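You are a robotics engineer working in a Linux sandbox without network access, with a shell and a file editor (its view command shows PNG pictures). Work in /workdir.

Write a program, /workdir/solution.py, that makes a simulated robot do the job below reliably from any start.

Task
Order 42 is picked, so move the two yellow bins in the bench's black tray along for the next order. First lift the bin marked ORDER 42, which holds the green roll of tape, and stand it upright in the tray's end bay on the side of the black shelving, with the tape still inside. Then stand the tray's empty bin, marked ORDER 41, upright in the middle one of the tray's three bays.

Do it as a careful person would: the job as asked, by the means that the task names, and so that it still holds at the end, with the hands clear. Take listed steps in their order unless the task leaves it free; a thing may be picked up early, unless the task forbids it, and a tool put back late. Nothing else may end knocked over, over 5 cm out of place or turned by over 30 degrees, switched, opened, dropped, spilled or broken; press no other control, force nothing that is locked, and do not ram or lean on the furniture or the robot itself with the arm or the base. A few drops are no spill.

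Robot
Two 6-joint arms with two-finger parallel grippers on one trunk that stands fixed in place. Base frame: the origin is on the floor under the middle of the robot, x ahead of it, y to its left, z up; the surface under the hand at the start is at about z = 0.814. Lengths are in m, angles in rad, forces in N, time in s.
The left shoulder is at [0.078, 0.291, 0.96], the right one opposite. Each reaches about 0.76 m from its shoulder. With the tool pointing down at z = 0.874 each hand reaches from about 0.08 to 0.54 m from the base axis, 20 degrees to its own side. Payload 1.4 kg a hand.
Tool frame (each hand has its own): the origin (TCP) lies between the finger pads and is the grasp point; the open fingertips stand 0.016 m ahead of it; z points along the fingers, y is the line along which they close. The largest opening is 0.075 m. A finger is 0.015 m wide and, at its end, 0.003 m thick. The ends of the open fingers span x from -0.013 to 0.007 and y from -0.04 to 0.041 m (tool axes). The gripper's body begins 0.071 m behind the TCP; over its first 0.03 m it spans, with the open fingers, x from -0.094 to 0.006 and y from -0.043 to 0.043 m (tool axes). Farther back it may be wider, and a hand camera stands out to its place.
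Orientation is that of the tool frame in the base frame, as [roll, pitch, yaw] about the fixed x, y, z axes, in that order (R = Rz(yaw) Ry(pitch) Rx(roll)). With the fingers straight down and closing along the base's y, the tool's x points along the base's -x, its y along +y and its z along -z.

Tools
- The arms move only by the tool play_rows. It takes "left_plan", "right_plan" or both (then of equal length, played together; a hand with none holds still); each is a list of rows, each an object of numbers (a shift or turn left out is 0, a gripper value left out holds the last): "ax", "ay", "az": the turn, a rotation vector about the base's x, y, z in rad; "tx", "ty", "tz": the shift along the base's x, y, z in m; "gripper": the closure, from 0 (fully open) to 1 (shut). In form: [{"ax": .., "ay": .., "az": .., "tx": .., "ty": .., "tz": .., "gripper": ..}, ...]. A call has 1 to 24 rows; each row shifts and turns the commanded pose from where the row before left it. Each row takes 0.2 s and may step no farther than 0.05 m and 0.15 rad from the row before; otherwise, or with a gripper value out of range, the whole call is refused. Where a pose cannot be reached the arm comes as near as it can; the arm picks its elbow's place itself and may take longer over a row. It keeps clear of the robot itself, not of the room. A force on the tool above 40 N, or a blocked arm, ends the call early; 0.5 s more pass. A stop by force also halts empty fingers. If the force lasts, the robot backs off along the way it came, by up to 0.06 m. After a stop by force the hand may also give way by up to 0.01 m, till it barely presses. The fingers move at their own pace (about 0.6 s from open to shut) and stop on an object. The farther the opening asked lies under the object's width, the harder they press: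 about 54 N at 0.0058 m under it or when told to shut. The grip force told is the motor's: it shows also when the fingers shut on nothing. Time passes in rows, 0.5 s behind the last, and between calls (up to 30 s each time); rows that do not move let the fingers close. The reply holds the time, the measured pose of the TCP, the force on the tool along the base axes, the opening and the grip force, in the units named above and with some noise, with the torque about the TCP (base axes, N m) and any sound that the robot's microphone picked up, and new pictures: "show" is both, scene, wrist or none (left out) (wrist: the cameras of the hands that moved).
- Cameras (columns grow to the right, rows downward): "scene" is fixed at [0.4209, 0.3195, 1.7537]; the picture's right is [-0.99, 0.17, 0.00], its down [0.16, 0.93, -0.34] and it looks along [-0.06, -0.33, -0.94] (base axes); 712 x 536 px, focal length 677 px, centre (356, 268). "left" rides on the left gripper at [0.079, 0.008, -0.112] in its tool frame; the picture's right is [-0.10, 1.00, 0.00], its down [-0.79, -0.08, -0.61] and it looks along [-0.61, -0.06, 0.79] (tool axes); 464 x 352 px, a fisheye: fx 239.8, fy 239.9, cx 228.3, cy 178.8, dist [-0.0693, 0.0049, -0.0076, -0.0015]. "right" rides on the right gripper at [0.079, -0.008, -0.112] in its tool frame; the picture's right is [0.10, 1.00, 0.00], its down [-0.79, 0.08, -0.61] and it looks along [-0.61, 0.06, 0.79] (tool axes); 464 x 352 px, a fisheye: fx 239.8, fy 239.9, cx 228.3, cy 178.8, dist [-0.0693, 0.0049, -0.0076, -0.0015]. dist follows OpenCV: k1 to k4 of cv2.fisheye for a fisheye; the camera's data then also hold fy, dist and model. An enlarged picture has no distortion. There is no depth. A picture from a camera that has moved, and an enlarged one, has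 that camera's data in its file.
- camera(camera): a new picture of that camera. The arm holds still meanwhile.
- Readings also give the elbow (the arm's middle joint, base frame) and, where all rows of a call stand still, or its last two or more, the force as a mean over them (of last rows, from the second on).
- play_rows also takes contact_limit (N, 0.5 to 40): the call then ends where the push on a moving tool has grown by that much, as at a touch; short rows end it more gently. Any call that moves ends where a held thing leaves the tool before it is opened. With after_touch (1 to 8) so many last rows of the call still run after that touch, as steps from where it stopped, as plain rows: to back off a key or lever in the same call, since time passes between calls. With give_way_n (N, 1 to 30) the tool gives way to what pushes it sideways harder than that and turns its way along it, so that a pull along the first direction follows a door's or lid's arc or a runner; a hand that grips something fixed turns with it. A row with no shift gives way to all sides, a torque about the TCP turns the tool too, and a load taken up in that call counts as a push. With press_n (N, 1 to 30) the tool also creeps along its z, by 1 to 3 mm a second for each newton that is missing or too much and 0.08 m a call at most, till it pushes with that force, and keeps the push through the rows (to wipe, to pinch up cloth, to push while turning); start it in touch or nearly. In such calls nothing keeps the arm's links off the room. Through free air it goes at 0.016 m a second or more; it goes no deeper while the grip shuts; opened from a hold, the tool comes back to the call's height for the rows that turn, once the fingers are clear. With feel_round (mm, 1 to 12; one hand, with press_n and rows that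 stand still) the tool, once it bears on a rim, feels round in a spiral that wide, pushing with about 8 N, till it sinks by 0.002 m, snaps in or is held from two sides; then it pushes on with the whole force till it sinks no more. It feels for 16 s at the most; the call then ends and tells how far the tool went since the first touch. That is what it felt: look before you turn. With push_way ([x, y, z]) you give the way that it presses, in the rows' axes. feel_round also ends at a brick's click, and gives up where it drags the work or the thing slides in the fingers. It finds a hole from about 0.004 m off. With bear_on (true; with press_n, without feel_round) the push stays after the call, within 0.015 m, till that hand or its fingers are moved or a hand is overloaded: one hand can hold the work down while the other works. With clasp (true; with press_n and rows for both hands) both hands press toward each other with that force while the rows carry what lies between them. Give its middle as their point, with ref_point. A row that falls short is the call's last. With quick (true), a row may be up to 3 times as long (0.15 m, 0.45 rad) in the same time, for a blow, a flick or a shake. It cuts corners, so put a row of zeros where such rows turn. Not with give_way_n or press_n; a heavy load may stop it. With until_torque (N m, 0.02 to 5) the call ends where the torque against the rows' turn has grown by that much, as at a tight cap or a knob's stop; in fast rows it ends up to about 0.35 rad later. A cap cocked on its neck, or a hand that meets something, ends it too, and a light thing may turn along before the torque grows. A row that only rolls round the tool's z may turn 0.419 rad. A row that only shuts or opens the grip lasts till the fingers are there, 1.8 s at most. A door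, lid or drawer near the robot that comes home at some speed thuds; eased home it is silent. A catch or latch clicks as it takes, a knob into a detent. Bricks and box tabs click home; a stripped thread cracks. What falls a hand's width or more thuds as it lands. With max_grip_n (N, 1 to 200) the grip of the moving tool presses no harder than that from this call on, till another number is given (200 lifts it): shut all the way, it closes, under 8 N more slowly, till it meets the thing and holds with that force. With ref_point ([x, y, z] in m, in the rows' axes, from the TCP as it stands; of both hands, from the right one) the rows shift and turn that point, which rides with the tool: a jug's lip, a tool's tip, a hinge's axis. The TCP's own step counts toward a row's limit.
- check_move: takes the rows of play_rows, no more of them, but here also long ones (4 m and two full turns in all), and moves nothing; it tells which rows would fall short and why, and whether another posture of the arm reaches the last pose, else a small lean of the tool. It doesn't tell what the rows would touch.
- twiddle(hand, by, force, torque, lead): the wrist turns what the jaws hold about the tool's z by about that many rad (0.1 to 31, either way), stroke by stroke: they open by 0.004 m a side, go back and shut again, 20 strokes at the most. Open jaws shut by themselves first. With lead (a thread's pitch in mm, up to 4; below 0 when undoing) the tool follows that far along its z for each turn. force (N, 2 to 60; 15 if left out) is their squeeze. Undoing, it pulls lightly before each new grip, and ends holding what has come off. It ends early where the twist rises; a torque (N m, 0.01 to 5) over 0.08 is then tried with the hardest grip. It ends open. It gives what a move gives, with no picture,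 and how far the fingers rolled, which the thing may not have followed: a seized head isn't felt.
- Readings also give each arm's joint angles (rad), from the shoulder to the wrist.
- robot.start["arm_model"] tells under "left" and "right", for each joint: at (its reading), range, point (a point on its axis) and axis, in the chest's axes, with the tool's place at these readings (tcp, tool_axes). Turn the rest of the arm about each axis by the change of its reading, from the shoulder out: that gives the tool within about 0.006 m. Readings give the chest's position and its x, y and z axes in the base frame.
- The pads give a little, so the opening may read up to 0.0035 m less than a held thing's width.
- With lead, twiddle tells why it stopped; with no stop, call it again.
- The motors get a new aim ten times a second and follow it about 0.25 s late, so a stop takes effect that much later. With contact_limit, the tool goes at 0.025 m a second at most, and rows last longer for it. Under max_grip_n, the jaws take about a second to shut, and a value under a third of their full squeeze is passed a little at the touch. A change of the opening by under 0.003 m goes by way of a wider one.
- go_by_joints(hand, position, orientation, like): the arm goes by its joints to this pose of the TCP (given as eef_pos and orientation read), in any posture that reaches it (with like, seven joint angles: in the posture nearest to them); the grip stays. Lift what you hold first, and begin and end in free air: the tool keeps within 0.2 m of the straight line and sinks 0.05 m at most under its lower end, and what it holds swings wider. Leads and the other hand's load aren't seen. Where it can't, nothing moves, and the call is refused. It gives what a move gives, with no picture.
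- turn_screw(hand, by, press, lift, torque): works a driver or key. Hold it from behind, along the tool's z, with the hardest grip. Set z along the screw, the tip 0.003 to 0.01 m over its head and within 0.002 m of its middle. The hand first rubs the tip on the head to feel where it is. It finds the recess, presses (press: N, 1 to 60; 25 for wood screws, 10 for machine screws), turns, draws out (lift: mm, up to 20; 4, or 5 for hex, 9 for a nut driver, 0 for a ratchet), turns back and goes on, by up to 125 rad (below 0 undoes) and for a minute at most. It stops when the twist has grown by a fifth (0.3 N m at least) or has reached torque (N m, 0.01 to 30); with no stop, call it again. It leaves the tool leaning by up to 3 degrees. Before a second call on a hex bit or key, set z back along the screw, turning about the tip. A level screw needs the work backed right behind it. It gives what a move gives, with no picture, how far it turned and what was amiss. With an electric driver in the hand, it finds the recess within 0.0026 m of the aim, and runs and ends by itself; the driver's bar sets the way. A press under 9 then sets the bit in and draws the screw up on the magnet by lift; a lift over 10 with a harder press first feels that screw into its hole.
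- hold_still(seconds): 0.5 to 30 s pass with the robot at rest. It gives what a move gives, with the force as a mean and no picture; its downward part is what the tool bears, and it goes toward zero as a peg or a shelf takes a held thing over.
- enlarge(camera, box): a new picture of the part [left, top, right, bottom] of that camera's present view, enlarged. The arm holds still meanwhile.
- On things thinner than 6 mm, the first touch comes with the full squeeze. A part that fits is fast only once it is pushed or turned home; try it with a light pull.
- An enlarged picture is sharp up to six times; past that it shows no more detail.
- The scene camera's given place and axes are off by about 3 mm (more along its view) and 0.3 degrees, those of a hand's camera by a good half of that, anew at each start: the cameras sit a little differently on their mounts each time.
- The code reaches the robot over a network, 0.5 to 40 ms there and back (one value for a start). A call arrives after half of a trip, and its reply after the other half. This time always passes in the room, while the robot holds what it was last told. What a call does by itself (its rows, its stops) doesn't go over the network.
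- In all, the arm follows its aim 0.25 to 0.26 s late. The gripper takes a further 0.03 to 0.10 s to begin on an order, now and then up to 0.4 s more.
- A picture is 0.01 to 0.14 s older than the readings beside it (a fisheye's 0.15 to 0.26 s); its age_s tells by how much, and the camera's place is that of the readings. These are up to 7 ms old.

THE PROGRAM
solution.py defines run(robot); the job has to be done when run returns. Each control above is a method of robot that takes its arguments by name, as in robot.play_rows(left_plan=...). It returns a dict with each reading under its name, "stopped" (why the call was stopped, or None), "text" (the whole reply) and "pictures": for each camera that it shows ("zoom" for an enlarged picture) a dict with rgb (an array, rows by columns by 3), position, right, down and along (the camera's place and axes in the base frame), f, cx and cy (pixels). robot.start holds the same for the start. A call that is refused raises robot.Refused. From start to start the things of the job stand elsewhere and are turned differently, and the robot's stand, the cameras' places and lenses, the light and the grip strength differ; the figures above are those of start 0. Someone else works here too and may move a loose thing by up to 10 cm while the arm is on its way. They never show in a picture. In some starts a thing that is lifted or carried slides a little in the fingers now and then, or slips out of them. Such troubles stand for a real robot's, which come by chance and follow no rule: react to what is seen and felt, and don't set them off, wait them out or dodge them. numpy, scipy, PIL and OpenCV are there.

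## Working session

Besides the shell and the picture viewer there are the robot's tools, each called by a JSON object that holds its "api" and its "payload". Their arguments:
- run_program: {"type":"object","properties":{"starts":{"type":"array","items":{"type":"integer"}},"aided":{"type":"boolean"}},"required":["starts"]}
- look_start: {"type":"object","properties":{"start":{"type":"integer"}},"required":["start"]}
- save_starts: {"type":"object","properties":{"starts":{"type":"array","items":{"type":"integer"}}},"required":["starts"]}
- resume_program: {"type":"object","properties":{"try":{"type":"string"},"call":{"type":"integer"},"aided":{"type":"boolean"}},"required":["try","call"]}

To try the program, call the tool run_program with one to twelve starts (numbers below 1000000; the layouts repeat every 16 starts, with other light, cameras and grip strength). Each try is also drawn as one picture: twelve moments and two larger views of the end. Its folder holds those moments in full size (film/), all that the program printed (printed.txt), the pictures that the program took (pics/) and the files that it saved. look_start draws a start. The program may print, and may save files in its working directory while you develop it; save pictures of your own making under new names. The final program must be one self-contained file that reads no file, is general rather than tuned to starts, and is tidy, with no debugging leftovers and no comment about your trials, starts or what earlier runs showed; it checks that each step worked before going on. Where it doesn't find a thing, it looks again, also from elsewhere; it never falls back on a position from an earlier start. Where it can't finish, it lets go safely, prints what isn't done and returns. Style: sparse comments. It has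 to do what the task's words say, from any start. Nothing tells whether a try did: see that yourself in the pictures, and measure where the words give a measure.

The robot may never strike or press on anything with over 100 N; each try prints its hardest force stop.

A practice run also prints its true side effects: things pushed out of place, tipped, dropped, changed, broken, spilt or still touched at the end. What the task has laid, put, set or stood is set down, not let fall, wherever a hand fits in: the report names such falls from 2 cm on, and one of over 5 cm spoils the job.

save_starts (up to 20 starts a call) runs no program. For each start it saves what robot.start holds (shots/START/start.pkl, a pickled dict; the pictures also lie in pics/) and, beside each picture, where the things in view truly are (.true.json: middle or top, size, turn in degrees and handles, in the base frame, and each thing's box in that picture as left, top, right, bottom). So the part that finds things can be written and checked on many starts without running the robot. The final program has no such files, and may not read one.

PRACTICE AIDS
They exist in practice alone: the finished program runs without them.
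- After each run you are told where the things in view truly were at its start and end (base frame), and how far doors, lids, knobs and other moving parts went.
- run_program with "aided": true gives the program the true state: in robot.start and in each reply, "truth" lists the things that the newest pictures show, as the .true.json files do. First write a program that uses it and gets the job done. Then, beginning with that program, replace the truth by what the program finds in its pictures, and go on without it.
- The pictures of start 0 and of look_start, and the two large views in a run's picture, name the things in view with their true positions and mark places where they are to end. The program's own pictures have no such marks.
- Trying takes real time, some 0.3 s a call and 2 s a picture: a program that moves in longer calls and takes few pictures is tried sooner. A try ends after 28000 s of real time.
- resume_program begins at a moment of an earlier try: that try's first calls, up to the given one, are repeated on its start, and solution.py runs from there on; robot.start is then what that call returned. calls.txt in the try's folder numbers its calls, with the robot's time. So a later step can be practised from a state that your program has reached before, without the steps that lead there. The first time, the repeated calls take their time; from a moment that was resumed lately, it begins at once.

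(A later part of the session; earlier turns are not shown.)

```bash
cd /workdir; ls runs/002_start3 runs/002_start3/*/; head -c 5000 runs/002_start3/printed.txt; cat runs/002_start3/calls.txt
```

```text
runs/002_start3:
calls.txt
film
film.png
pics
printed.txt
solution.py

runs/002_start3/film/:
00_0s.png
01_0s.png
02_4s.png
03_4s.png
04_4s.png
05_4s.png
06_9s.png
07_9s.png
08_9s.png
09_9s.png
10_9s.png
11_9s.png

runs/002_start3/pics/:
000_left.json
000_left.png
000_right.json
000_right.png
000_scene.json
000_scene.png
001_zoom.json
001_zoom.png
002_zoom.json
002_zoom.png
003_zoom.json
003_zoom.png
004_zoom.json
004_zoom.png
007_left.json
007_left.png
007_right.json
007_right.png
007_scene.json
007_scene.png
010_right.json
010_right.png
010_scene.json
010_scene.png
011_zoom.json
011_zoom.png
dict_keys(['stopped', 'text', 'time', 'left_eef_pos', 'left_orientation', 'left_force', 'left_wrist_torque', 'left_finger_gap', 'left_grasp_force', 'left_joint angles', 'left_elbow', 'right_eef_pos', 'right_orientation', 'right_force', 'right_wrist_torque', 'right_finger_gap', 'right_grasp_force', 'right_joint angles', 'right_elbow', 'chest position', 'chest axes', 'truth', 'pictures', 'arm_model'])
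[{'name': 'parts bin', 'centre': [0.508, 0.016, 0.877], 'size': [0.142, 0.269, 0.127], 'yaw': -89.0, 'tilt': 0, 'foot_top_z': [0.814, 0.941]}, {'name': 'right tray bay', 'top': [0.483, -0.156, 0.814], 'size': [0.158, 0.326], 'yaw': -90.0}, {'name': 'parts bin', 'centre': [0.493, 0.189, 0.877], 'size': [0.142, 0.269, 0.127], 'yaw': -88.0, 'tilt': 0, 'foot_top_z': [0.814, 0.941]}, {'name': 'middle tray bay', 'top': [0.483, 0.012, 0.814], 'size': [0.158, 0.326], 'yaw': -90.0}, {'name': 'insulating tape', 'centre': [0.494, 0.016, 0.827], 'size': [0.062, 0.062, 0.019], 'yaw': -90.0, 'tilt': 0, 'foot_top_z': [0.818, 0.837]}]
dict_keys(['stopped', 'text', '1.85 times; it has an f, cx and cy of its own', 'truth', 'pictures'])
1.85 times; it has an f, cx and cy of its own
{'position': array([0.7027, 0.0178, 1.757 ]), 'right': array([3.e-04, 1.e+00, 0.e+00]), 'down': array([ 9.420e-01, -2.000e-04, -3.356e-01]), 'along': array([-3.356e-01,  1.000e-04, -9.420e-01]), 'f': 1360.9, 'cx': 210.0, 'cy': 125.7, 'age_s': 0.084} (536, 712, 3)
zero t 1.5 None
    left [0.2567, 0.0914, 1.0151] [-3.137, 0.0, 3.138] [-0.9, -0.6, 0.2] 0.0751
    right [0.2607, -0.0824, 1.0153] [-3.14, 0.003, -3.138] [-0.1, 0.4, -0.4] 0.0751
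time: 1.5
left_eef_pos: [0.2567, 0.0914, 1.0151]
left_orientation: [-3.137, 0.0, 3.138]
left_force: [-0.9, -0.6, 0.2]
left_mean force: [-0.13, -0.02, 0.06]
left_wrist_torque: [0.02, -0.03, 0.01]
left_finger_gap: 0.0751
left_grasp_force: 0.1
left_joint angles: [0.712, 0.183, 0.0, 1.484, 1.471, 1.566, 0.709]
left_elbow: [0.1133, 0.2553, 1.2194]
right_eef_pos: [0.2607, -0.0824, 1.0153]
right_orientation: [-3.14, 0.003, -3.138]
right_force: [-0.1, 0.4, -0.4]
right_mean force: [0.33, 0.12, 0.0]
right_wrist_torque: [-0.01, 0.0, 0.01]
right_finger_gap: 0.0751
right_grasp_force: 0.0
right_joint angles: [0.73, 0.222, 0.0, 1.438, 1.48, 1.574, 0.726]
right_elbow: [0.1199, -0.2515, 1.2196]
left joints allow a turn about the tool's z of: [0.175, -1.222]
right joints allow a turn about the tool's z of: [1.222, 0.0]
chest position: [-0.0, -0.0, 0.9599]
chest axes: [[1.0, 0.0, 0.0], [0.0, 1.0, 0.0], [0.0, 0.0, 1.0]]
zero t 2.8 None
    left [0.2567, 0.0914, 1.0151] [-3.137, 0.0, 3.138] [0.2, -0.1, -0.9] 0.0751
    right [0.2607, -0.0824, 1.0153] [-3.14, 0.003, -3.138] [0.7, 0.1, -0.9] 0.0751
move t 3.9 None
    left [0.2592, 0.156, 1.0343] [-3.138, 0.002, 3.14] [2.4, -2.3, 1.4] 0.0751
    right [0.3088, -0.143, 1.015] [-3.138, 0.007, -3.14] [-5.2, -2.0, -2.4] 0.0751
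time: 3.9
left_eef_pos: [0.2592, 0.156, 1.0343]
left_orientation: [-3.138, 0.002, 3.14]
left_force: [2.4, -2.3, 1.4]
left_wrist_torque: [0.05, -0.04, 0.06]
left_finger_gap: 0.0751
left_grasp_force: 0.1
left_joint angles: [0.532, 0.056, 0.0, 1.552, 1.531, 1.569, 0.532]
left_elbow: [0.0899, 0.2808, 1.224]
left hand out of reach, approached as far as the arm can: row 3 (row 3: joint 4 at its end (1 is at the shoulder); short by 0.009 m and 0.0 rad)
right_eef_pos: [0.3088, -0.143, 1.015]
right_orientation: [-3.138, 0.007, -3.14]
right_force: [-5.2, -2.0, -2.4]
right_wrist_torque: [0.0, -0.06, -0.05]
right_finger_gap: 0.0751
right_grasp_force: 0.1
right_joint angles: [0.496, 0.237, 0.0, 1.417, 1.482, 1.578, 0.494]
right_elbow: [0.1318, -0.2619, 1.2166]
left joints allow a turn about the tool's z of: [2.443, -1.222]
right joints allow a turn about the tool's z of: [1.571, -2.618]
chest position: [-0.0, -0.0, 0.9599]
chest axes: [[1.0, 0.0, 0.0], [0.0, 1.0, 0.0], [0.0, 0.0, 1.0]]
zero t 5.3 None
    left [0.2592, 0.1561, 1.0342] [-3.138, 0.002, 3.141] [2.9, -2.1, 1.2] 0.0751
    right [0.309, -0.143, 1.015] [-3.138, 0.007, -3.14] [-3.5, -1.0, -2.5] 0.0751
zero t 6.6 None
    left [0.2591, 0.1561, 1.0342] [-3.138, 0.002, 3.141] [2.8, -2.3, 1.4] 0.0751
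    right [0.309, -0.143, 1.015] [-3.138, 0.007, 3.142] [-3.4, 0.1, -1.1] 0.0751
turn t 9.1 None
    left [0.2591, 0.1561, 1.0342] [-3.138, 0.002, 3.141] [1.8, -1.2, 1.6] 0.0751
    right [0.3901, -0.1456, 0.9968] [-3.135, 0.007, -1.951] [-4.6, -3.0, -1.5] 0.0751
{'position': array([ 0.3667, -0.2234,  1.1085]), 'right': array([-0.9605,  0.2782, -0.0057]), 'down': array([0.2155, 0.7568, 0.6171]), 'along': array([ 0.176 ,  0.5916, -0.7869]), 'f': 250.1, 'cx': 178.9, 'cy': 240.9, 'age_s': 0.203} (464, 464, 3)
{'stopped': None, 'text': 'right hand would fall short: row 1 (row 1: joint 4 at its end (1 is at the shoulder); short by 0.287 m and 0.0 rad; no clear posture reaches the last pose from here)', 'right hand would fall short': 'row 1 (row 1: joint 4 at its end (1 is at the shoulder); short by 0.287 m and 0.0 rad; no clear posture r1 0.1 s enlarge
2 0.1 s enlarge
3 0.1 s enlarge
4 0.1 s enlarge
5 1.5 s play_rows
6 2.8 s play_rows
7 3.9 s play_rows
8 5.3 s play_rows
9 6.6 s play_rows
10 9.1 s play_rows
11 9.2 s enlarge
12 9.2 s check_move
```

View /workdir/runs/002_start3/pics/001_zoom.png

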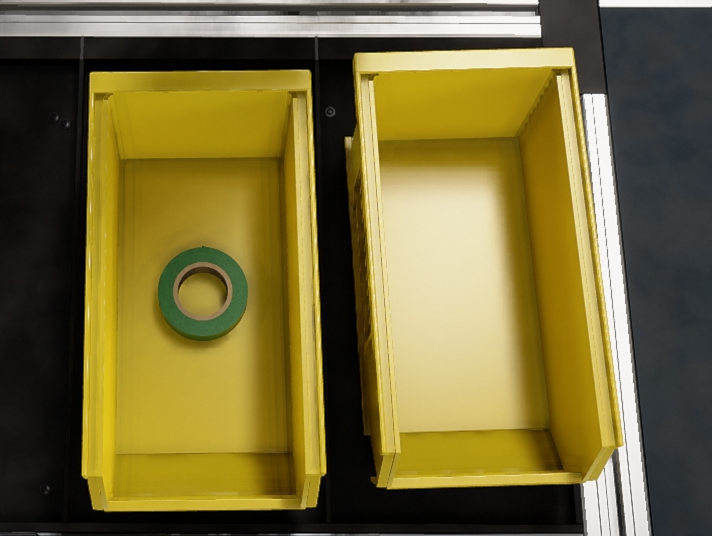

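View /workdir/runs/002_start3/pics/002_zoom.png

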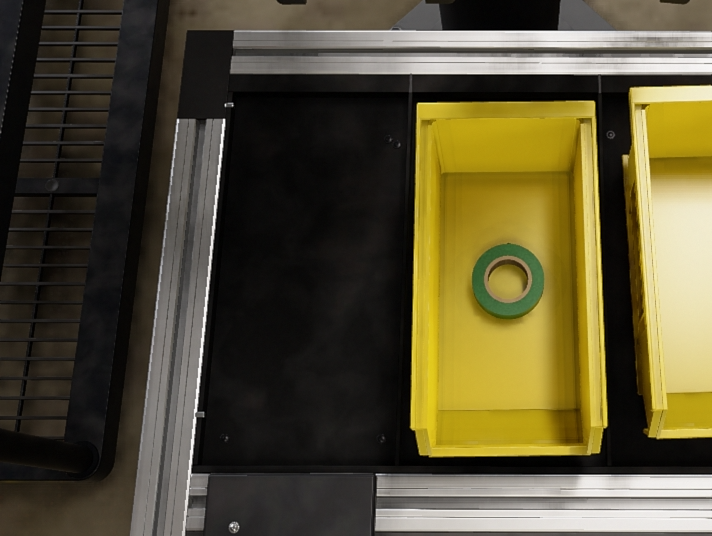

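View /workdir/runs/002_start3/pics/003_zoom.png

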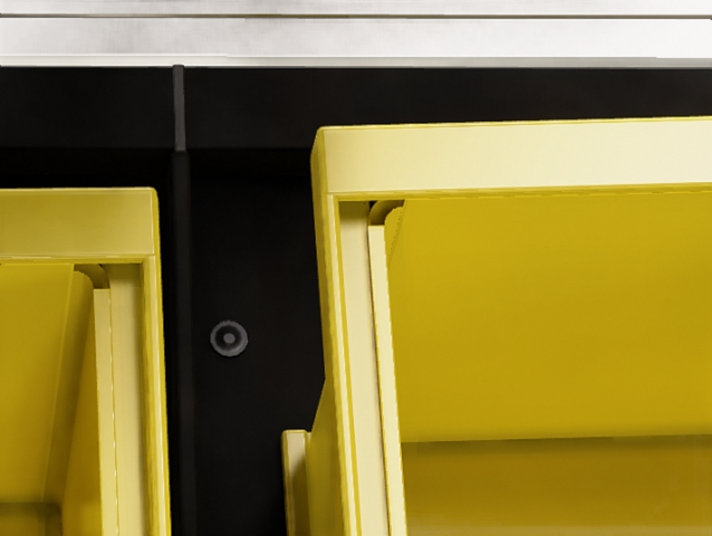

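View /workdir/runs/002_start3/pics/011_zoom.png

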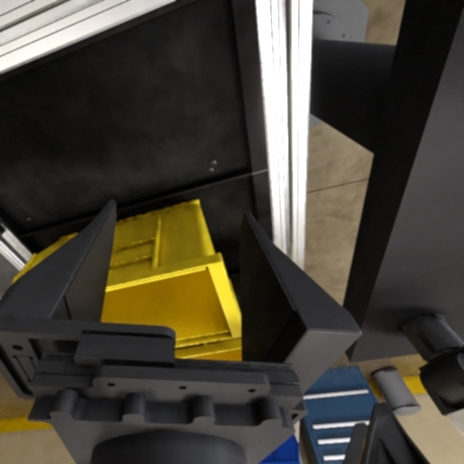

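View /workdir/runs/002_start3/film.png

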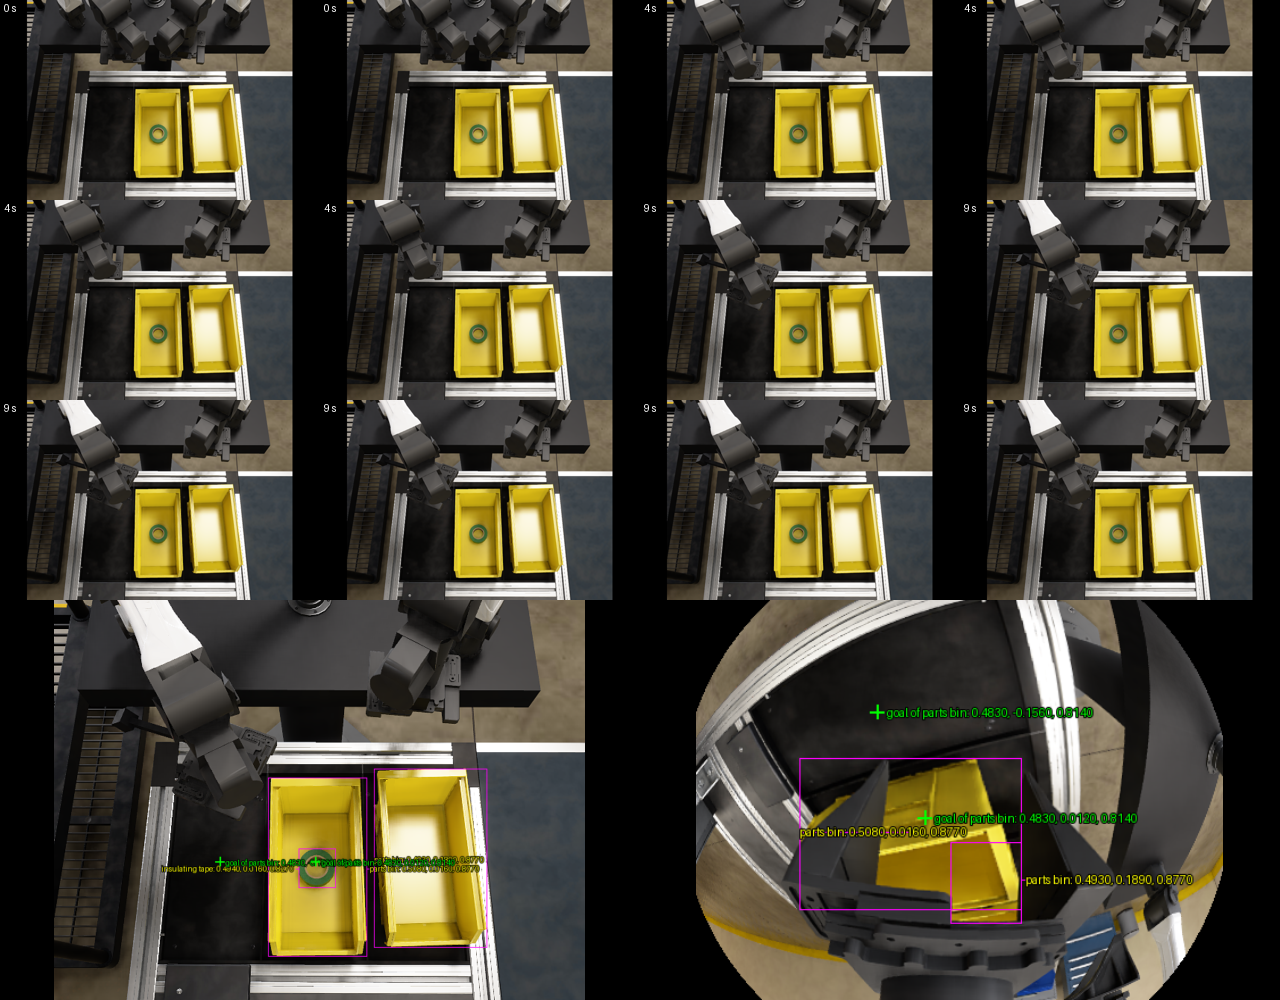

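```bash
cd /workdir; mkdir -p dev; cat > dev/kin.py <<'EOF'
import numpy as np, pickle
from scipy.spatial.transform import Rotation as Rot
from scipy.optimize import least_squares
class Kin:
    def __init__(s,start,h):
        m=start['arm_model'][h]
        s.idx=[0,1,3,4,5,6]
        s.at=np.array(m['at'])[s.idx]; s.rng=np.array(m['range'])[s.idx]
        s.pt=np.array(m['point'])[s.idx]+start['chest position']; s.ax=np.array(m['axis'])[s.idx]
        s.tcp=np.array(m['tcp'])+start['chest position']; s.R=np.array(m['tool_axes']).T
    def fk(s,q,full=False):
        R=np.eye(3); t=np.zeros(3); pts=[]
        for i in range(6):
            pts.append(R@s.pt[i]+t)
            Ri=Rot.from_rotvec(s.ax[i]*(q[i]-s.at[i])).as_matrix()
            t=t+R@(s.pt[i]-Ri@s.pt[i]); R=R@Ri
        if full: return R@s.tcp+t,R@s.R,np.array(pts)
        return R@s.tcp+t,R@s.R
    def ik(s,p,R,q0=None):
        def f(q):
            a,b=s.fk(q)
            return np.r_[a-p,0.2*Rot.from_matrix(b@R.T).as_rotvec()]
        r=least_squares(f,s.at if q0 is None else q0,bounds=(s.rng[:,0],s.rng[:,1]))
        return r.x,np.linalg.norm(r.fun)
DOWN=np.diag([-1.,1,-1])
def ori(pitch=0,yaw=0,roll=0):
    return Rot.from_euler('xyz',[roll,-pitch,yaw]).as_matrix()@DOWN
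if __name__=='__main__':
    st=pickle.load(open('shots/0/start.pkl','rb'))
    for h in ('left','right'):
        k=Kin(st,h)
        for y in ([0.30,0.13,0.0,-0.1,-0.27] if h=='left' else [-0.27,-0.1,0.0,0.13]):
            for z in (0.915,0.96,1.0):
                out=[]
                for pitch in (0,10,20,30,40):
                    ok=[]
                    for x in np.arange(0.3,0.7,0.02):
                        q,e=k.ik(np.array([x,y,z]),ori(np.radians(pitch)))
                        if e<0.001: ok.append(x)
                    out.append(f'{pitch}:'+(f'{min(ok):.2f}-{max(ok):.2f}' if ok else '   none  '))
                print(h,y,z,' '.join(out))
EOF
time python3 dev/kin.py
```

```text
left 0.3 0.915 0:0.30-0.50 10:0.30-0.54 20:0.30-0.60 30:0.30-0.64 40:0.30-0.68
left 0.3 0.96 0:0.30-0.46 10:0.30-0.52 20:0.30-0.56 30:0.30-0.62 40:0.30-0.66
left 0.3 1.0 0:0.30-0.40 10:0.30-0.48 20:0.30-0.54 30:0.30-0.60 40:0.30-0.64
left 0.13 0.915 0:0.30-0.46 10:0.30-0.52 20:0.30-0.56 30:0.30-0.60 40:0.30-0.66
left 0.13 0.96 0:0.30-0.42 10:0.30-0.48 20:0.30-0.54 30:0.30-0.58 40:0.30-0.64
left 0.13 1.0 0:0.30-0.38 10:0.30-0.46 20:0.30-0.52 30:0.30-0.56 40:0.30-0.62
left 0.0 0.915 0:0.30-0.40 10:0.30-0.44 20:0.30-0.50 30:0.30-0.54 40:0.30-0.58
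left 0.0 0.96 0:0.30-0.34 10:0.30-0.40 20:0.30-0.46 30:0.30-0.52 40:0.30-0.56
left 0.0 1.0 0:   none   10:0.30-0.36 20:0.30-0.42 30:0.30-0.48 40:0.30-0.54
left -0.1 0.915 0:   none   10:0.30-0.34 20:0.30-0.38 30:0.30-0.44 40:0.30-0.50
left -0.1 0.96 0:   none   10:   none   20:0.30-0.34 30:0.30-0.40 40:0.30-0.46
left -0.1 1.0 0:   none   10:   none   20:   none   30:0.30-0.36 40:0.30-0.42
left -0.27 0.915 0:   none   10:   none   20:   none   30:   none   40:   none  
left -0.27 0.96 0:   none   10:   none   20:   none   30:   none   40:   none  
left -0.27 1.0 0:   none   10:   none   20:   none   30:   none   40:   none  
right -0.27 0.915 0:0.30-0.50 10:0.30-0.54 20:0.30-0.58 30:0.30-0.64 40:0.30-0.68
right -0.27 0.96 0:0.30-0.46 10:0.30-0.52 20:0.30-0.56 30:0.30-0.62 40:0.30-0.66
right -0.27 1.0 0:0.30-0.40 10:0.30-0.48 20:0.30-0.54 30:0.30-0.60 40:0.30-0.64
right -0.1 0.915 0:0.30-0.46 10:0.30-0.50 20:0.30-0.54 30:0.30-0.60 40:0.30-0.64
right -0.1 0.96 0:0.30-0.42 10:0.30-0.48 20:0.30-0.52 30:0.30-0.58 40:0.30-0.62
right -0.1 1.0 0:0.30-0.36 10:0.30-0.44 20:0.30-0.50 30:0.30-0.54 40:0.30-0.60
right 0.0 0.915 0:0.30-0.40 10:0.30-0.44 20:0.30-0.50 30:0.30-0.54 40:0.30-0.58
right 0.0 0.96 0:0.30-0.34 10:0.30-0.40 20:0.30-0.46 30:0.30-0.52 40:0.30-0.56
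right 0.0 1.0 0:   none   10:0.30-0.36 20:0.30-0.42 30:0.30-0.48 40:0.30-0.54
right 0.13 0.915 0:   none   10:0.30-0.30 20:0.30-0.34 30:0.30-0.40 40:0.30-0.46
right 0.13 0.96 0:   none   10:   none   20:   none   30:0.30-0.36 40:0.30-0.42
right 0.13 1.0 0:   none   10:   none   20:   none   30:   none   40:0.30-0.36
real	0m30.129s
user	0m30.106s
sys	0m0.060s
```

```bash
cd /workdir; cat > dev/base.py <<'EOF'
import numpy as np, pickle, cv2
from scipy.spatial.transform import Rotation as Rot
DOWN=np.diag([-1.,1,-1])
def ori(pitch=0,yaw=0,roll=0):
    return Rot.from_euler('xyz',[roll,-pitch,yaw],degrees=True).as_matrix()@DOWN
class Bot:
    def __init__(s,robot):
        s.r=robot; s.last=robot.start; s.log=[]
    def pose(s,h):
        return np.array(s.last[h+'_eef_pos']),Rot.from_euler('xyz',s.last[h+'_orientation']).as_matrix()
    def plan(s,d,a,n,g=None):
        r=dict(tx=d[0]/n,ty=d[1]/n,tz=d[2]/n,ax=a[0]/n,ay=a[1]/n,az=a[2]/n)
        r={k:float(v) for k,v in r.items()}
        if g is not None: r['gripper']=g
        return [dict(r) for _ in range(n)]
    def go(s,step=0.025,g=None,tag='',kw={},**t):
        da={};n=1
        for h,(p,R) in t.items():
            p0,R0=s.pose(h)
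            d=np.array(p)-p0; a=Rot.from_matrix(R@R0.T).as_rotvec() if R is not None else np.zeros(3)
            da[h]=(d,a); n=max(n,int(np.ceil(max(np.linalg.norm(d)/step,np.linalg.norm(a)/0.1))))
        n=min(n,24)
        return s.play(tag,**{h+'_plan':s.plan(d,a,n,g) for h,(d,a) in da.items()},**kw)
    def play(s,tag,**kw):
        r=s.r.play_rows(**kw); s.last=r
        hs=[h for h in ('left','right') if h+'_plan' in kw]
        s.show(tag,hs); return r
    def show(s,tag,hs):
        r=s.last
        for h in hs:
            p,R=s.pose(h); e=Rot.from_matrix(R@DOWN.T).as_euler('xyz',degrees=True)
            print(f"{tag:8s} t={r['time']} {h} p={p} rpy={e.round(1)} F={r.get(h+'_mean force',r[h+'_force'])} T={r[h+'_wrist_torque']} gap={r[h+'_finger_gap']} gf={r[h+'_grasp_force']} stop={r['stopped']}")
        for l in r['text'].split('\n'):
            if not l.startswith(('time','left_','right_','chest','left joints','right joints')): print('      >>',l)
    def truth(s):
        r=s.r.camera(camera='scene')
        for t in r['truth']:
            if 'centre' in t: print('      truth',t['name'],t['centre'],t['yaw'],t['tilt'],t['foot_top_z'])
        return r
def project(c,P):
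    d=np.asarray(P)-c['position']; z=d@c['along']
    return np.stack([c['cx']+c['f']*(d@c['right'])/z,c['cy']+c['f']*(d@c['down'])/z],-1)
def boxof(c,lo,hi):
    P=np.array([[x,y,z] for x in (lo[0],hi[0]) for y in (lo[1],hi[1]) for z in (lo[2],hi[2])])
    u=project(c,P); H,W=c['rgb'].shape[:2]
    return [int(max(0,u[:,0].min())),int(max(0,u[:,1].min())),int(min(W,u[:,0].max())),int(min(H,u[:,1].max()))]
EOF
cat dev/base.py > solution.py; cat >> solution.py <<'EOF'
def run(robot):
    b=Bot(robot); T=robot.start['truth']
    bay=np.array([t for t in T if t['name']=='right tray bay'][0]['top'])
    bins=sorted([np.array(t['centre']) for t in T if t['name']=='parts bin'],key=lambda c:c[1])
    b.go(left=((0.27,0.33,1.04),ori(25)),right=((0.27,-0.25,1.04),ori(25)),tag='park')
    r=robot.camera(camera='scene'); c=r['pictures']['scene']
    for p in bins:
        robot.enlarge(camera='scene',box=boxof(c,p-[.145,.08,.065],p+[.145,.08,.065]))
    robot.enlarge(camera='scene',box=boxof(c,bay+[-.21,-.13,0],bay+[.21,.12,.05]))
    robot.enlarge(camera='scene',box=boxof(c,bay+[-.2,.04,0],bay+[-.1,.12,.05]))
    y=bay[1]
    b.go(right=((0.40,y,0.99),ori(15,45)),tag='a')
    b.go(right=((0.42,y+0.01,0.93),ori(10,90)),tag='b',kw=dict(show='wrist'))
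    robot.enlarge(camera='right',box=[130,90,330,240])
    b.go(right=((0.42,y+0.01,0.885),ori(0,135)),tag='b',kw=dict(show='wrist'))
    robot.enlarge(camera='right',box=[150,90,310,210])
    b.go(right=((0.42,y+0.01,0.93),ori(10,90)),tag='b')
    b.go(right=((0.42,y+0.0,0.99),ori(25,0)),tag='b')
    b.go(right=((0.42,y+0.0,1.02),ori(40,-70)),tag='b',kw=dict(show='wrist'))
EOF
```

```text
(no output)
```

{"api": "run_program", "payload": {"starts": [11], "aided": true}}

```text
start 11: the program ran to its end; ended at 17 s after 14 calls; force stops 0; side effects: none; picture: runs/003_start11/film.png
truly, at the start (base frame, m): parts bin middle [0.536, 0.066, 0.877], turned -89.0 degrees; right tray bay top [0.533, -0.106, 0.814], turned -90.0 degrees; parts bin middle [0.537, 0.233, 0.877], turned -90.0 degrees; middle tray bay top [0.533, 0.063, 0.814], turned -90.0 degrees; insulating tape middle [0.523, 0.066, 0.827], turned -90.0 degrees
truly, at the end (base frame, m): parts bin middle [0.536, 0.066, 0.877], turned -89.0 degrees; right tray bay top [0.533, -0.106, 0.814], turned -90.0 degrees; parts bin middle [0.537, 0.233, 0.877], turned -90.0 degrees; middle tray bay top [0.533, 0.063, 0.814], turned -90.0 degrees; insulating tape middle [0.523, 0.066, 0.827], turned -90.0 degrees
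park     t=1.9 left p=[0.2706 0.3312 1.0401] rpy=[  0.3 -24.8   0. ] F=[5.0, 0.5, 4.5] T=[0.05, 0.06, 0.02] gap=0.075 gf=0.1 stop=None
park     t=1.9 right p=[ 0.2713 -0.2509  1.0402] rpy=[ -0.5 -24.9  -0.2] F=[1.7, 2.0, 3.5] T=[-0.05, 0.08, -0.08] gap=0.0751 gf=0.0 stop=None
a        t=4.4 right p=[ 0.3994 -0.1067  0.991 ] rpy=[  0.3 -15.5  44.6] F=[0.3, 0.2, -0.1] T=[-0.05, 0.0, -0.08] gap=0.0751 gf=0.1 stop=None
b        t=6.5 right p=[ 0.4196 -0.0969  0.9313] rpy=[ 0.1 -9.5 90. ] F=[-9.3, -5.0, -3.0] T=[-0.04, -0.11, -0.09] gap=0.0751 gf=0.1 stop=None
b        t=8.9 right p=[ 0.4317 -0.0935  0.8937] rpy=[ -2.3   0.4 133.2] F=[5.2, 0.9, 5.7] T=[0.74, 0.13, -0.12] gap=0.075 gf=0.1 stop=None
b        t=11.0 right p=[ 0.4069 -0.0972  0.9127] rpy=[ 3.  -9.8 92.9] F=[0.1, 0.0, -2.1] T=[-0.04, -0.05, 0.05] gap=0.0751 gf=0.1 stop=None
b        t=14.9 right p=[ 0.4219 -0.1055  0.9895] rpy=[ -0.7 -25.1  -0. ] F=[-0.8, -1.7, -3.9] T=[0.07, -0.03, 0.09] gap=0.0751 gf=0.0 stop=None
b        t=17.4 right p=[ 0.4194 -0.1073  1.0148] rpy=[ -1.4 -36.  -46.9] F=[-2.1, -3.1, -1.7] T=[0.03, 0.04, 0.02] gap=0.0751 gf=0.1 stop=None
      >> right hand out of reach, approached as far as the arm can: row 10 (row 10: joint 4 at its end (1 is at the shoulder); short by 0.003 m and 0.087 rad)
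```

```bash
cd /workdir; ls runs/003_start11/pics/*.png; cat > dev/mont.py <<'EOF'
import sys,cv2,numpy as np
out=sys.argv[1]; cols=int(sys.argv[2]); H=int(sys.argv[3]); fs=sys.argv[4:]
gam=1
ims=[]
for f in fs:
    g=1
    if '@' in f: f,g=f.split('@'); g=float(g)
    im=cv2.imread(f); im=(255*(im/255.)**g).astype(np.uint8)
    im=cv2.resize(im,(int(im.shape[1]*H/im.shape[0]),H),interpolation=cv2.INTER_AREA if H<im.shape[0] else cv2.INTER_CUBIC)
    cv2.putText(im,f.split('/')[-1][:-4],(4,14),0,0.5,(255,0,255),1); ims.append(im)
rows=[np.hstack(ims[i:i+cols]) for i in range(0,len(ims),cols)]
W=max(r.shape[1] for r in rows)
cv2.imwrite(out,np.vstack([np.pad(r,((0,0),(0,W-r.shape[1]),(0,0))) for r in rows]))
EOF
P=runs/003_start11/pics; python3 dev/mont.py m.png 2 536 $P/003_zoom.png $P/004_zoom.png $P/005_zoom.png@0.5 $P/006_zoom.png@0.5;  python3 dev/mont.py m1.png 3 440 $P/008_right.png $P/009_zoom.png@0.6 $P/010_right.png $P/011_zoom.png@0.6 $P/014_right.png
```

```text
runs/003_start11/pics/000_left.png
runs/003_start11/pics/000_right.png
runs/003_start11/pics/000_scene.png
runs/003_start11/pics/002_scene.png
runs/003_start11/pics/003_zoom.png
runs/003_start11/pics/004_zoom.png
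runs/003_start11/pics/005_zoom.png
runs/003_start11/pics/006_zoom.png
runs/003_start11/pics/008_right.png
runs/003_start11/pics/009_zoom.png
runs/003_start11/pics/010_right.png
runs/003_start11/pics/012_zoom.png
runs/003_start11/pics/016_right.png[ WARN:0@0.039] global loadsave.cpp:275 findDecoder imread_('runs/003_start11/pics/011_zoom.png'): can't open/read file: check file path/integrity
Traceback (most recent call last):
  File "/workdir/dev/mont.py", line 8, in <module>
    im=cv2.imread(f); im=(255*(im/255.)**g).astype(np.uint8)
                               ~~^~~~~
TypeError: unsupported operand type(s) for /: 'NoneType' and 'float'
```

View /workdir/m.png

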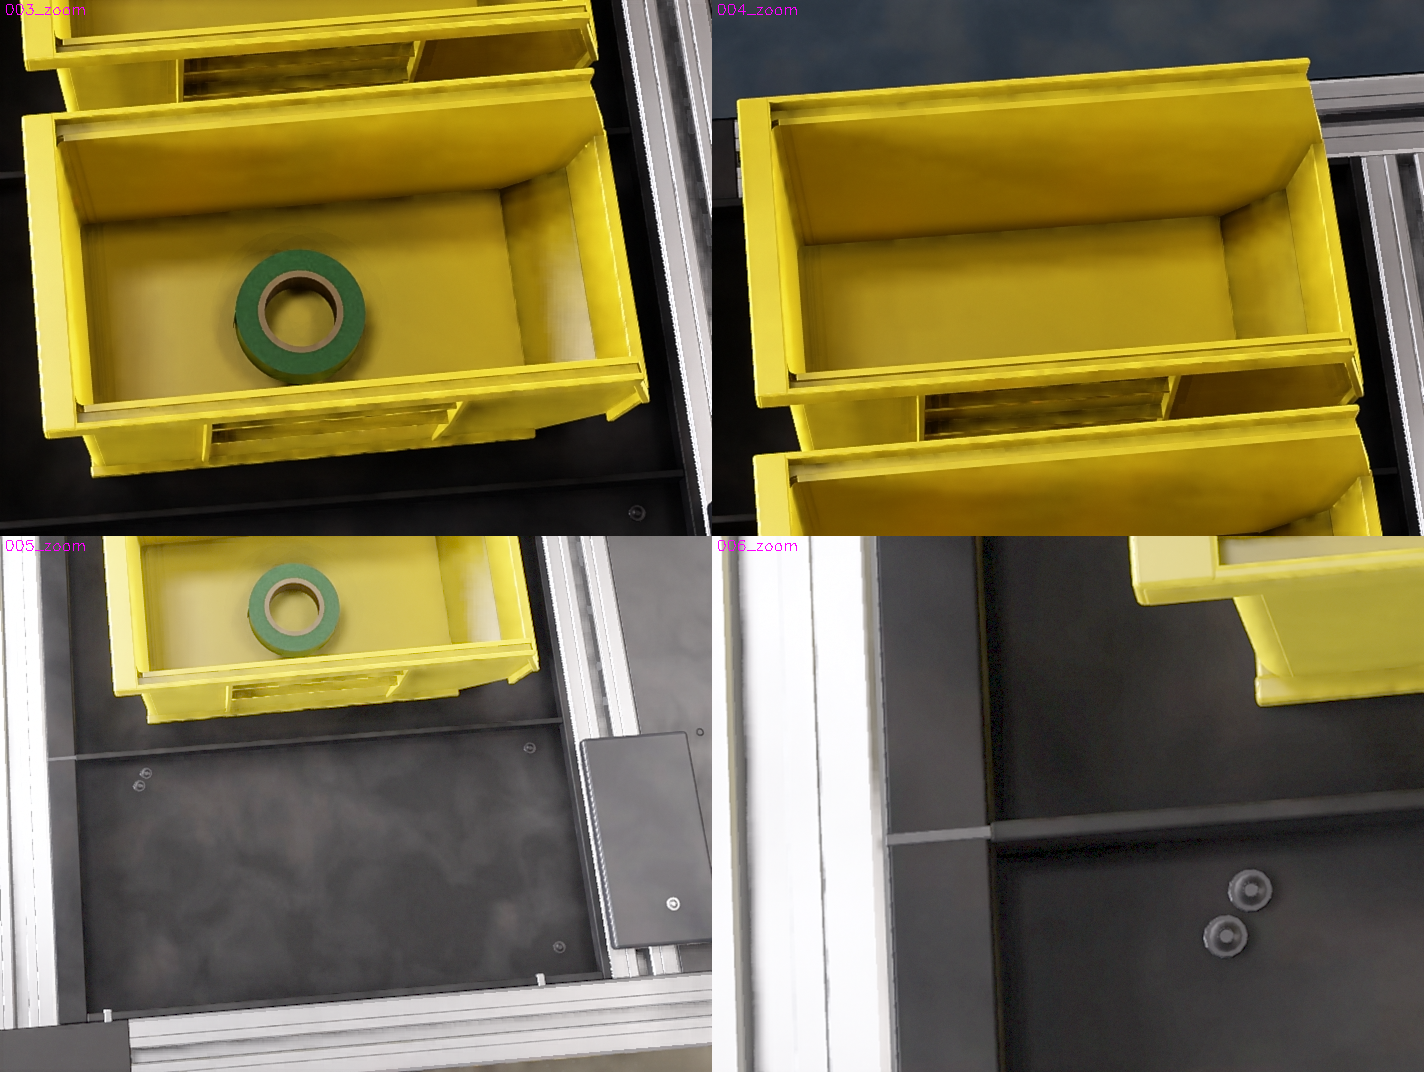

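View /workdir/m1.png

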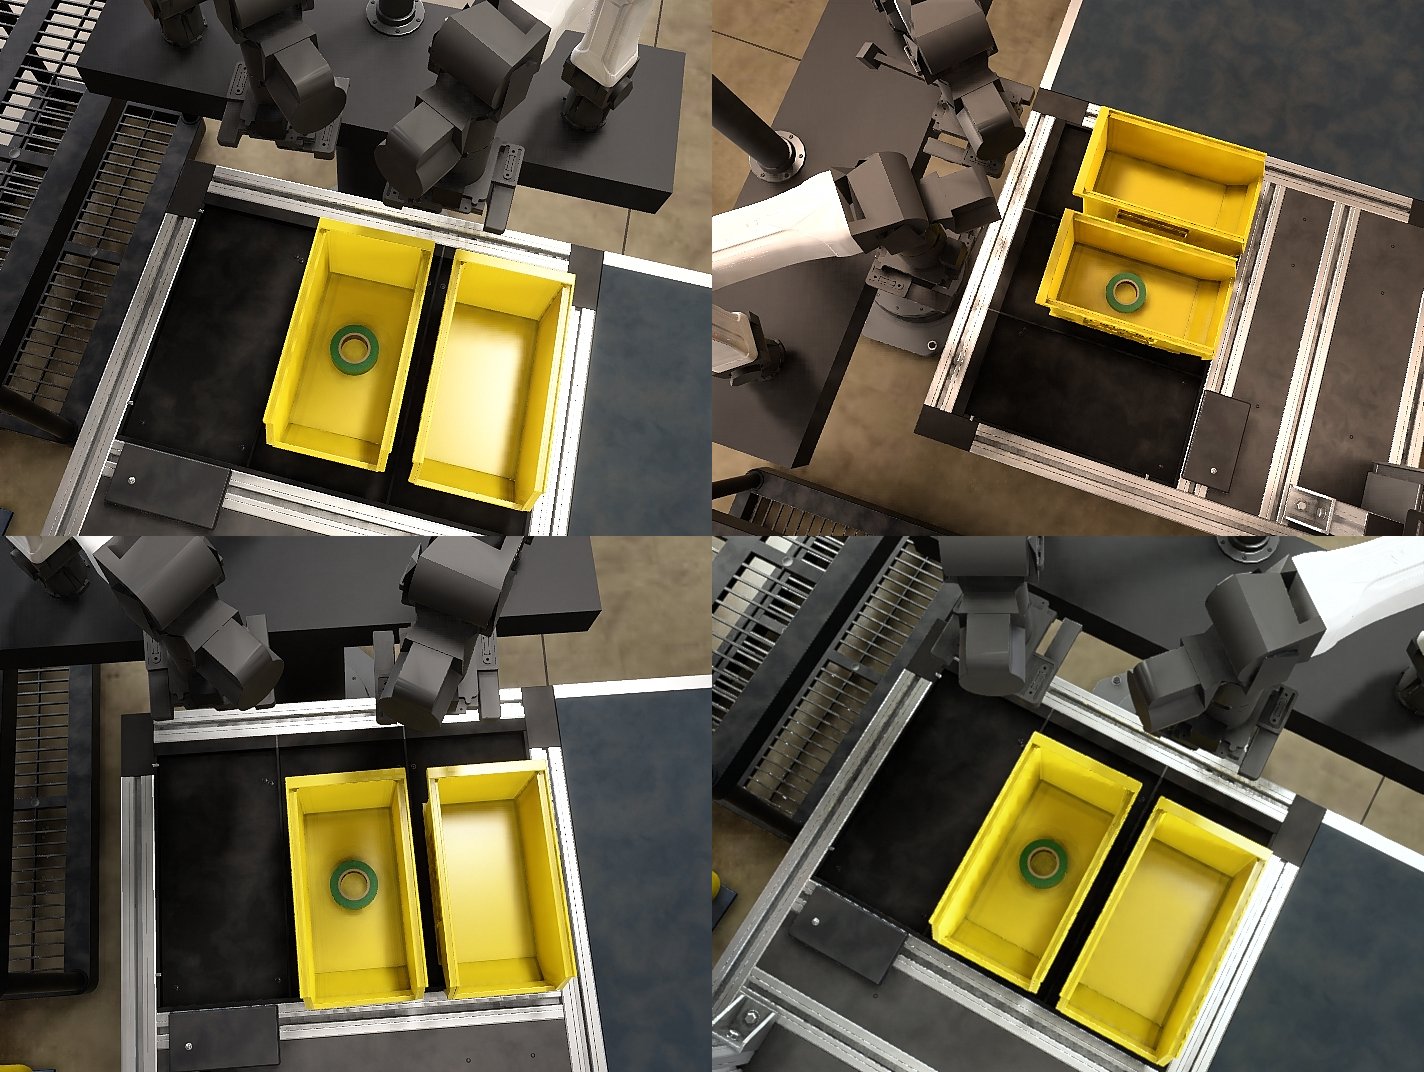

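```bash
cd /workdir; P=runs/003_start11/pics; python3 dev/mont.py m1.png 3 440 $P/008_right.png $P/009_zoom.png@0.6 $P/010_right.png $P/012_zoom.png@0.6 $P/016_right.png; cat runs/003_start11/calls.txt
```

```text
1 1.9 s play_rows
2 1.9 s camera
3 2.0 s enlarge
4 2.0 s enlarge
5 2.0 s enlarge
6 2.0 s enlarge
7 4.4 s play_rows
8 6.5 s play_rows
9 6.5 s enlarge
10 8.9 s play_rows
11 8.9 s enlarge
12 11.0 s play_rows
13 14.9 s play_rows
14 17.4 s play_rows
```

View /workdir/m1.png

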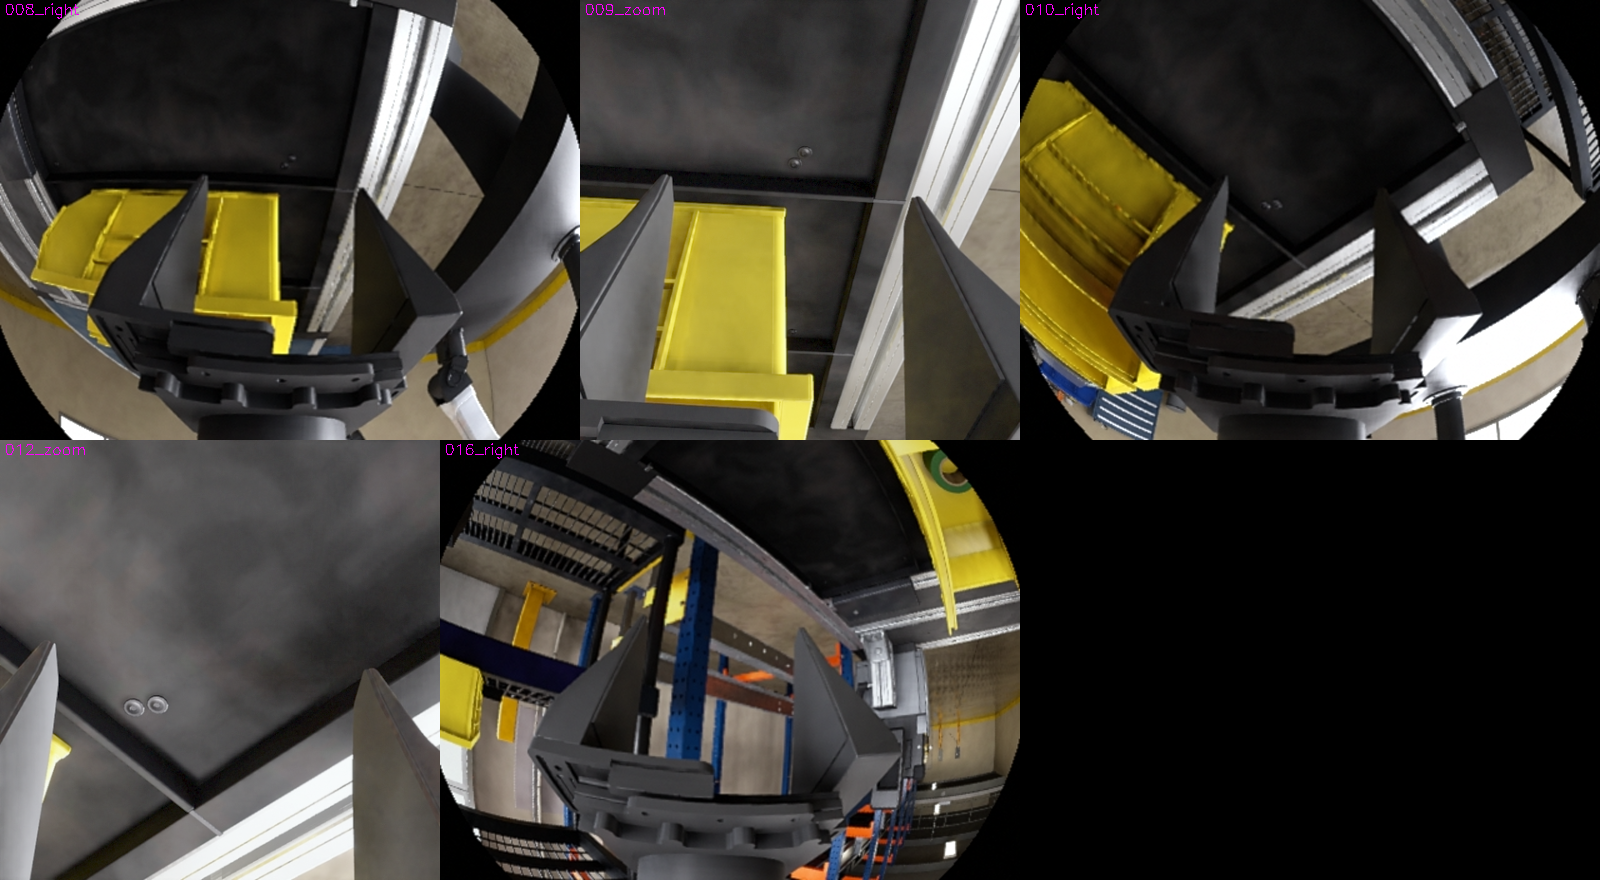

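```bash
cd /workdir; cat dev/base.py > solution.py; cat >> solution.py <<'EOF'
def run(robot):
    b=Bot(robot); T=robot.start['truth']
    bay=np.array([t for t in T if t['name']=='right tray bay'][0]['top'])
    bins=sorted([np.array(t['centre']) for t in T if t['name']=='parts bin'],key=lambda c:c[1])
    park=dict(left=((0.27,0.33,1.04),ori(25)),right=((0.27,-0.25,1.04),ori(25)))
    b.go(**park,tag='park')
    r=robot.camera(camera='scene'); c=r['pictures']['scene']
    for k,(h,sg) in enumerate((('right',-1),('left',1))):
        p=bins[k]; goal=bay+[0,0.168*k,0]
        R=ori(25)
        g=np.array([min(p[0]-0.012,0.50),p[1]+sg*0.064,0.919])
        b.go(**{h:(g+[-0.03,0,0.065],R)},tag='above',kw=dict(show='both'))
        b.go(**{h:(g,R)},tag='down',step=0.015,kw=dict(show='wrist'))
        b.play('shut',**{h+'_plan':[dict(gripper=1.0)]+[{}]*2},show='wrist'); b.truth()
        b.play('lift',**{h+'_plan':b.plan([0,0,0.04],[0,0,0],8)+[{}]*2},show='wrist'); b.truth()
        d=goal-p; d[2]=0
        b.play('carry',**{h+'_plan':b.plan(d,[0,0,0],12)+[{}]*2},show='wrist'); b.truth()
        b.play('lower',**{h+'_plan':b.plan([0,0,-0.045],[0,0,0],9)+[{}]*2},show='wrist'); b.truth()
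        b.play('open',**{h+'_plan':[dict(gripper=0.5)]+[{}]*2}); b.truth()
        b.play('up',**{h+'_plan':b.plan([-0.03,0,0.075],[0,0,0],5,0.0)})
        b.go(**{h:park[h]},tag='park'); b.truth()
EOF
```

```text
(no output)
```

{"api": "run_program", "payload": {"starts": [3], "aided": true}}

```text
start 3: the program crashed; ended at 9 s after 6 calls; force stops 0; side effects: yellow bin is still touched; picture: runs/004_start3/film.png
truly, at the start (base frame, m): parts bin middle [0.508, 0.016, 0.877], turned -89.0 degrees; right tray bay top [0.483, -0.156, 0.814], turned -90.0 degrees; parts bin middle [0.493, 0.189, 0.877], turned -88.0 degrees; middle tray bay top [0.483, 0.012, 0.814], turned -90.0 degrees; insulating tape middle [0.494, 0.016, 0.827], turned -90.0 degrees
truly, at the end (base frame, m): parts bin middle [0.507, 0.02, 0.877], turned -89.0 degrees; right tray bay top [0.483, -0.156, 0.814], turned -90.0 degrees; parts bin middle [0.493, 0.189, 0.877], turned -88.0 degrees; middle tray bay top [0.483, 0.012, 0.814], turned -90.0 degrees; insulating tape middle [0.494, 0.019, 0.827], turned -89.0 degrees; clamp lever middle [0.88, -0.258, 0.93], turned to 0.0 degrees (shut 0.0, open 75.0)
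truly, parts that move: tare key slides from 0 (shut) to 2 (open) mm: -0 at the start, -0 to -0 on the way, -0 at the end; clamp lever turns from 0 (shut) to 75 (open) degrees: 0 at the start, 0 to 0 on the way, 0 at the end
park     t=2.7 left p=[0.2691 0.3299 1.0406] rpy=[  0.3 -24.7   0.5] F=[1.0, -1.4, 0.8] T=[0.03, 0.02, 0.09] gap=0.0751 gf=0.1 stop=None
park     t=2.7 right p=[ 0.2689 -0.2499  1.0403] rpy=[ -0.4 -24.8   0.1] F=[1.8, 0.9, 4.1] T=[0.05, 0.08, -0.02] gap=0.0751 gf=0.1 stop=None
above    t=5.6 right p=[ 0.4669 -0.0498  0.9871] rpy=[  0.7 -25.2   0.1] F=[-8.5, -6.8, -4.8] T=[0.04, 0.01, 0.06] gap=0.0751 gf=0.1 stop=None
down     t=7.2 right p=[ 0.4948 -0.0439  0.924 ] rpy=[  0.4 -25.7  -0.5] F=[-0.4, 0.5, 1.8] T=[-0.03, 0.02, -0.04] gap=0.0751 gf=0.1 stop=None
shut     t=8.7 right p=[ 0.4941 -0.0458  0.921 ] rpy=[ -0.  -25.5  -0.4] F=[-3.52, -1.85, 0.57] T=[-0.02, -0.04, 0.0] gap=0.0113 gf=50.6 stop=None
      truth parts bin [0.507, 0.02, 0.877] -89.0 0 [0.814, 0.941]
      truth parts bin [0.493, 0.189, 0.877] -88.0 0 [0.814, 0.941]
      truth insulating tape [0.494, 0.019, 0.827] -89.0 0 [0.818, 0.837]
Traceback (most recent call last):
  File "solution.py", line 60, in run
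    b.play('shut',**{h+'_plan':[dict(gripper=1.0)]+[{}]*2},show='wrist'); b.truth()
                                                                          ~~~~~~~^^
  File "solution.py", line 38, in truth
    if 'centre' in t: print('      truth',t['name'],t['centre'],t['yaw'],t['tilt'],t['foot_top_z'])
                                                                ~^^^^^^^
KeyError: 'yaw'
```

```bash
cd /workdir; cat runs/004_start3/printed.txt | grep -v insulating; ls runs/004_start3/pics/*.png
```

```text
park     t=2.7 left p=[0.2691 0.3299 1.0406] rpy=[  0.3 -24.7   0.5] F=[1.0, -1.4, 0.8] T=[0.03, 0.02, 0.09] gap=0.0751 gf=0.1 stop=None
park     t=2.7 right p=[ 0.2689 -0.2499  1.0403] rpy=[ -0.4 -24.8   0.1] F=[1.8, 0.9, 4.1] T=[0.05, 0.08, -0.02] gap=0.0751 gf=0.1 stop=None
above    t=5.6 right p=[ 0.4669 -0.0498  0.9871] rpy=[  0.7 -25.2   0.1] F=[-8.5, -6.8, -4.8] T=[0.04, 0.01, 0.06] gap=0.0751 gf=0.1 stop=None
down     t=7.2 right p=[ 0.4948 -0.0439  0.924 ] rpy=[  0.4 -25.7  -0.5] F=[-0.4, 0.5, 1.8] T=[-0.03, 0.02, -0.04] gap=0.0751 gf=0.1 stop=None
shut     t=8.7 right p=[ 0.4941 -0.0458  0.921 ] rpy=[ -0.  -25.5  -0.4] F=[-3.52, -1.85, 0.57] T=[-0.02, -0.04, 0.0] gap=0.0113 gf=50.6 stop=None
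      truth parts bin [0.507, 0.02, 0.877] -89.0 0 [0.814, 0.941]
      truth parts bin [0.493, 0.189, 0.877] -88.0 0 [0.814, 0.941]
Traceback (most recent call last):
  File "solution.py", line 60, in run
    b.play('shut',**{h+'_plan':[dict(gripper=1.0)]+[{}]*2},show='wrist'); b.truth()
                                                                          ~~~~~~~^^
  File "solution.py", line 38, in truth
    if 'centre' in t: print('      truth',t['name'],t['centre'],t['yaw'],t['tilt'],t['foot_top_z'])
                                                                ~^^^^^^^
KeyError: 'yaw'
runs/004_start3/pics/000_left.png
runs/004_start3/pics/000_right.png
runs/004_start3/pics/000_scene.png
runs/004_start3/pics/002_scene.png
runs/004_start3/pics/003_right.png
runs/004_start3/pics/003_scene.png
runs/004_start3/pics/004_right.png
runs/004_start3/pics/005_right.png
runs/004_start3/pics/006_scene.png
```

```bash
cd /workdir; sed -i "s/if 'centre' in t: print/if t['name']=='parts bin': print/" dev/base.py solution.py
```

```text
(no output)
```

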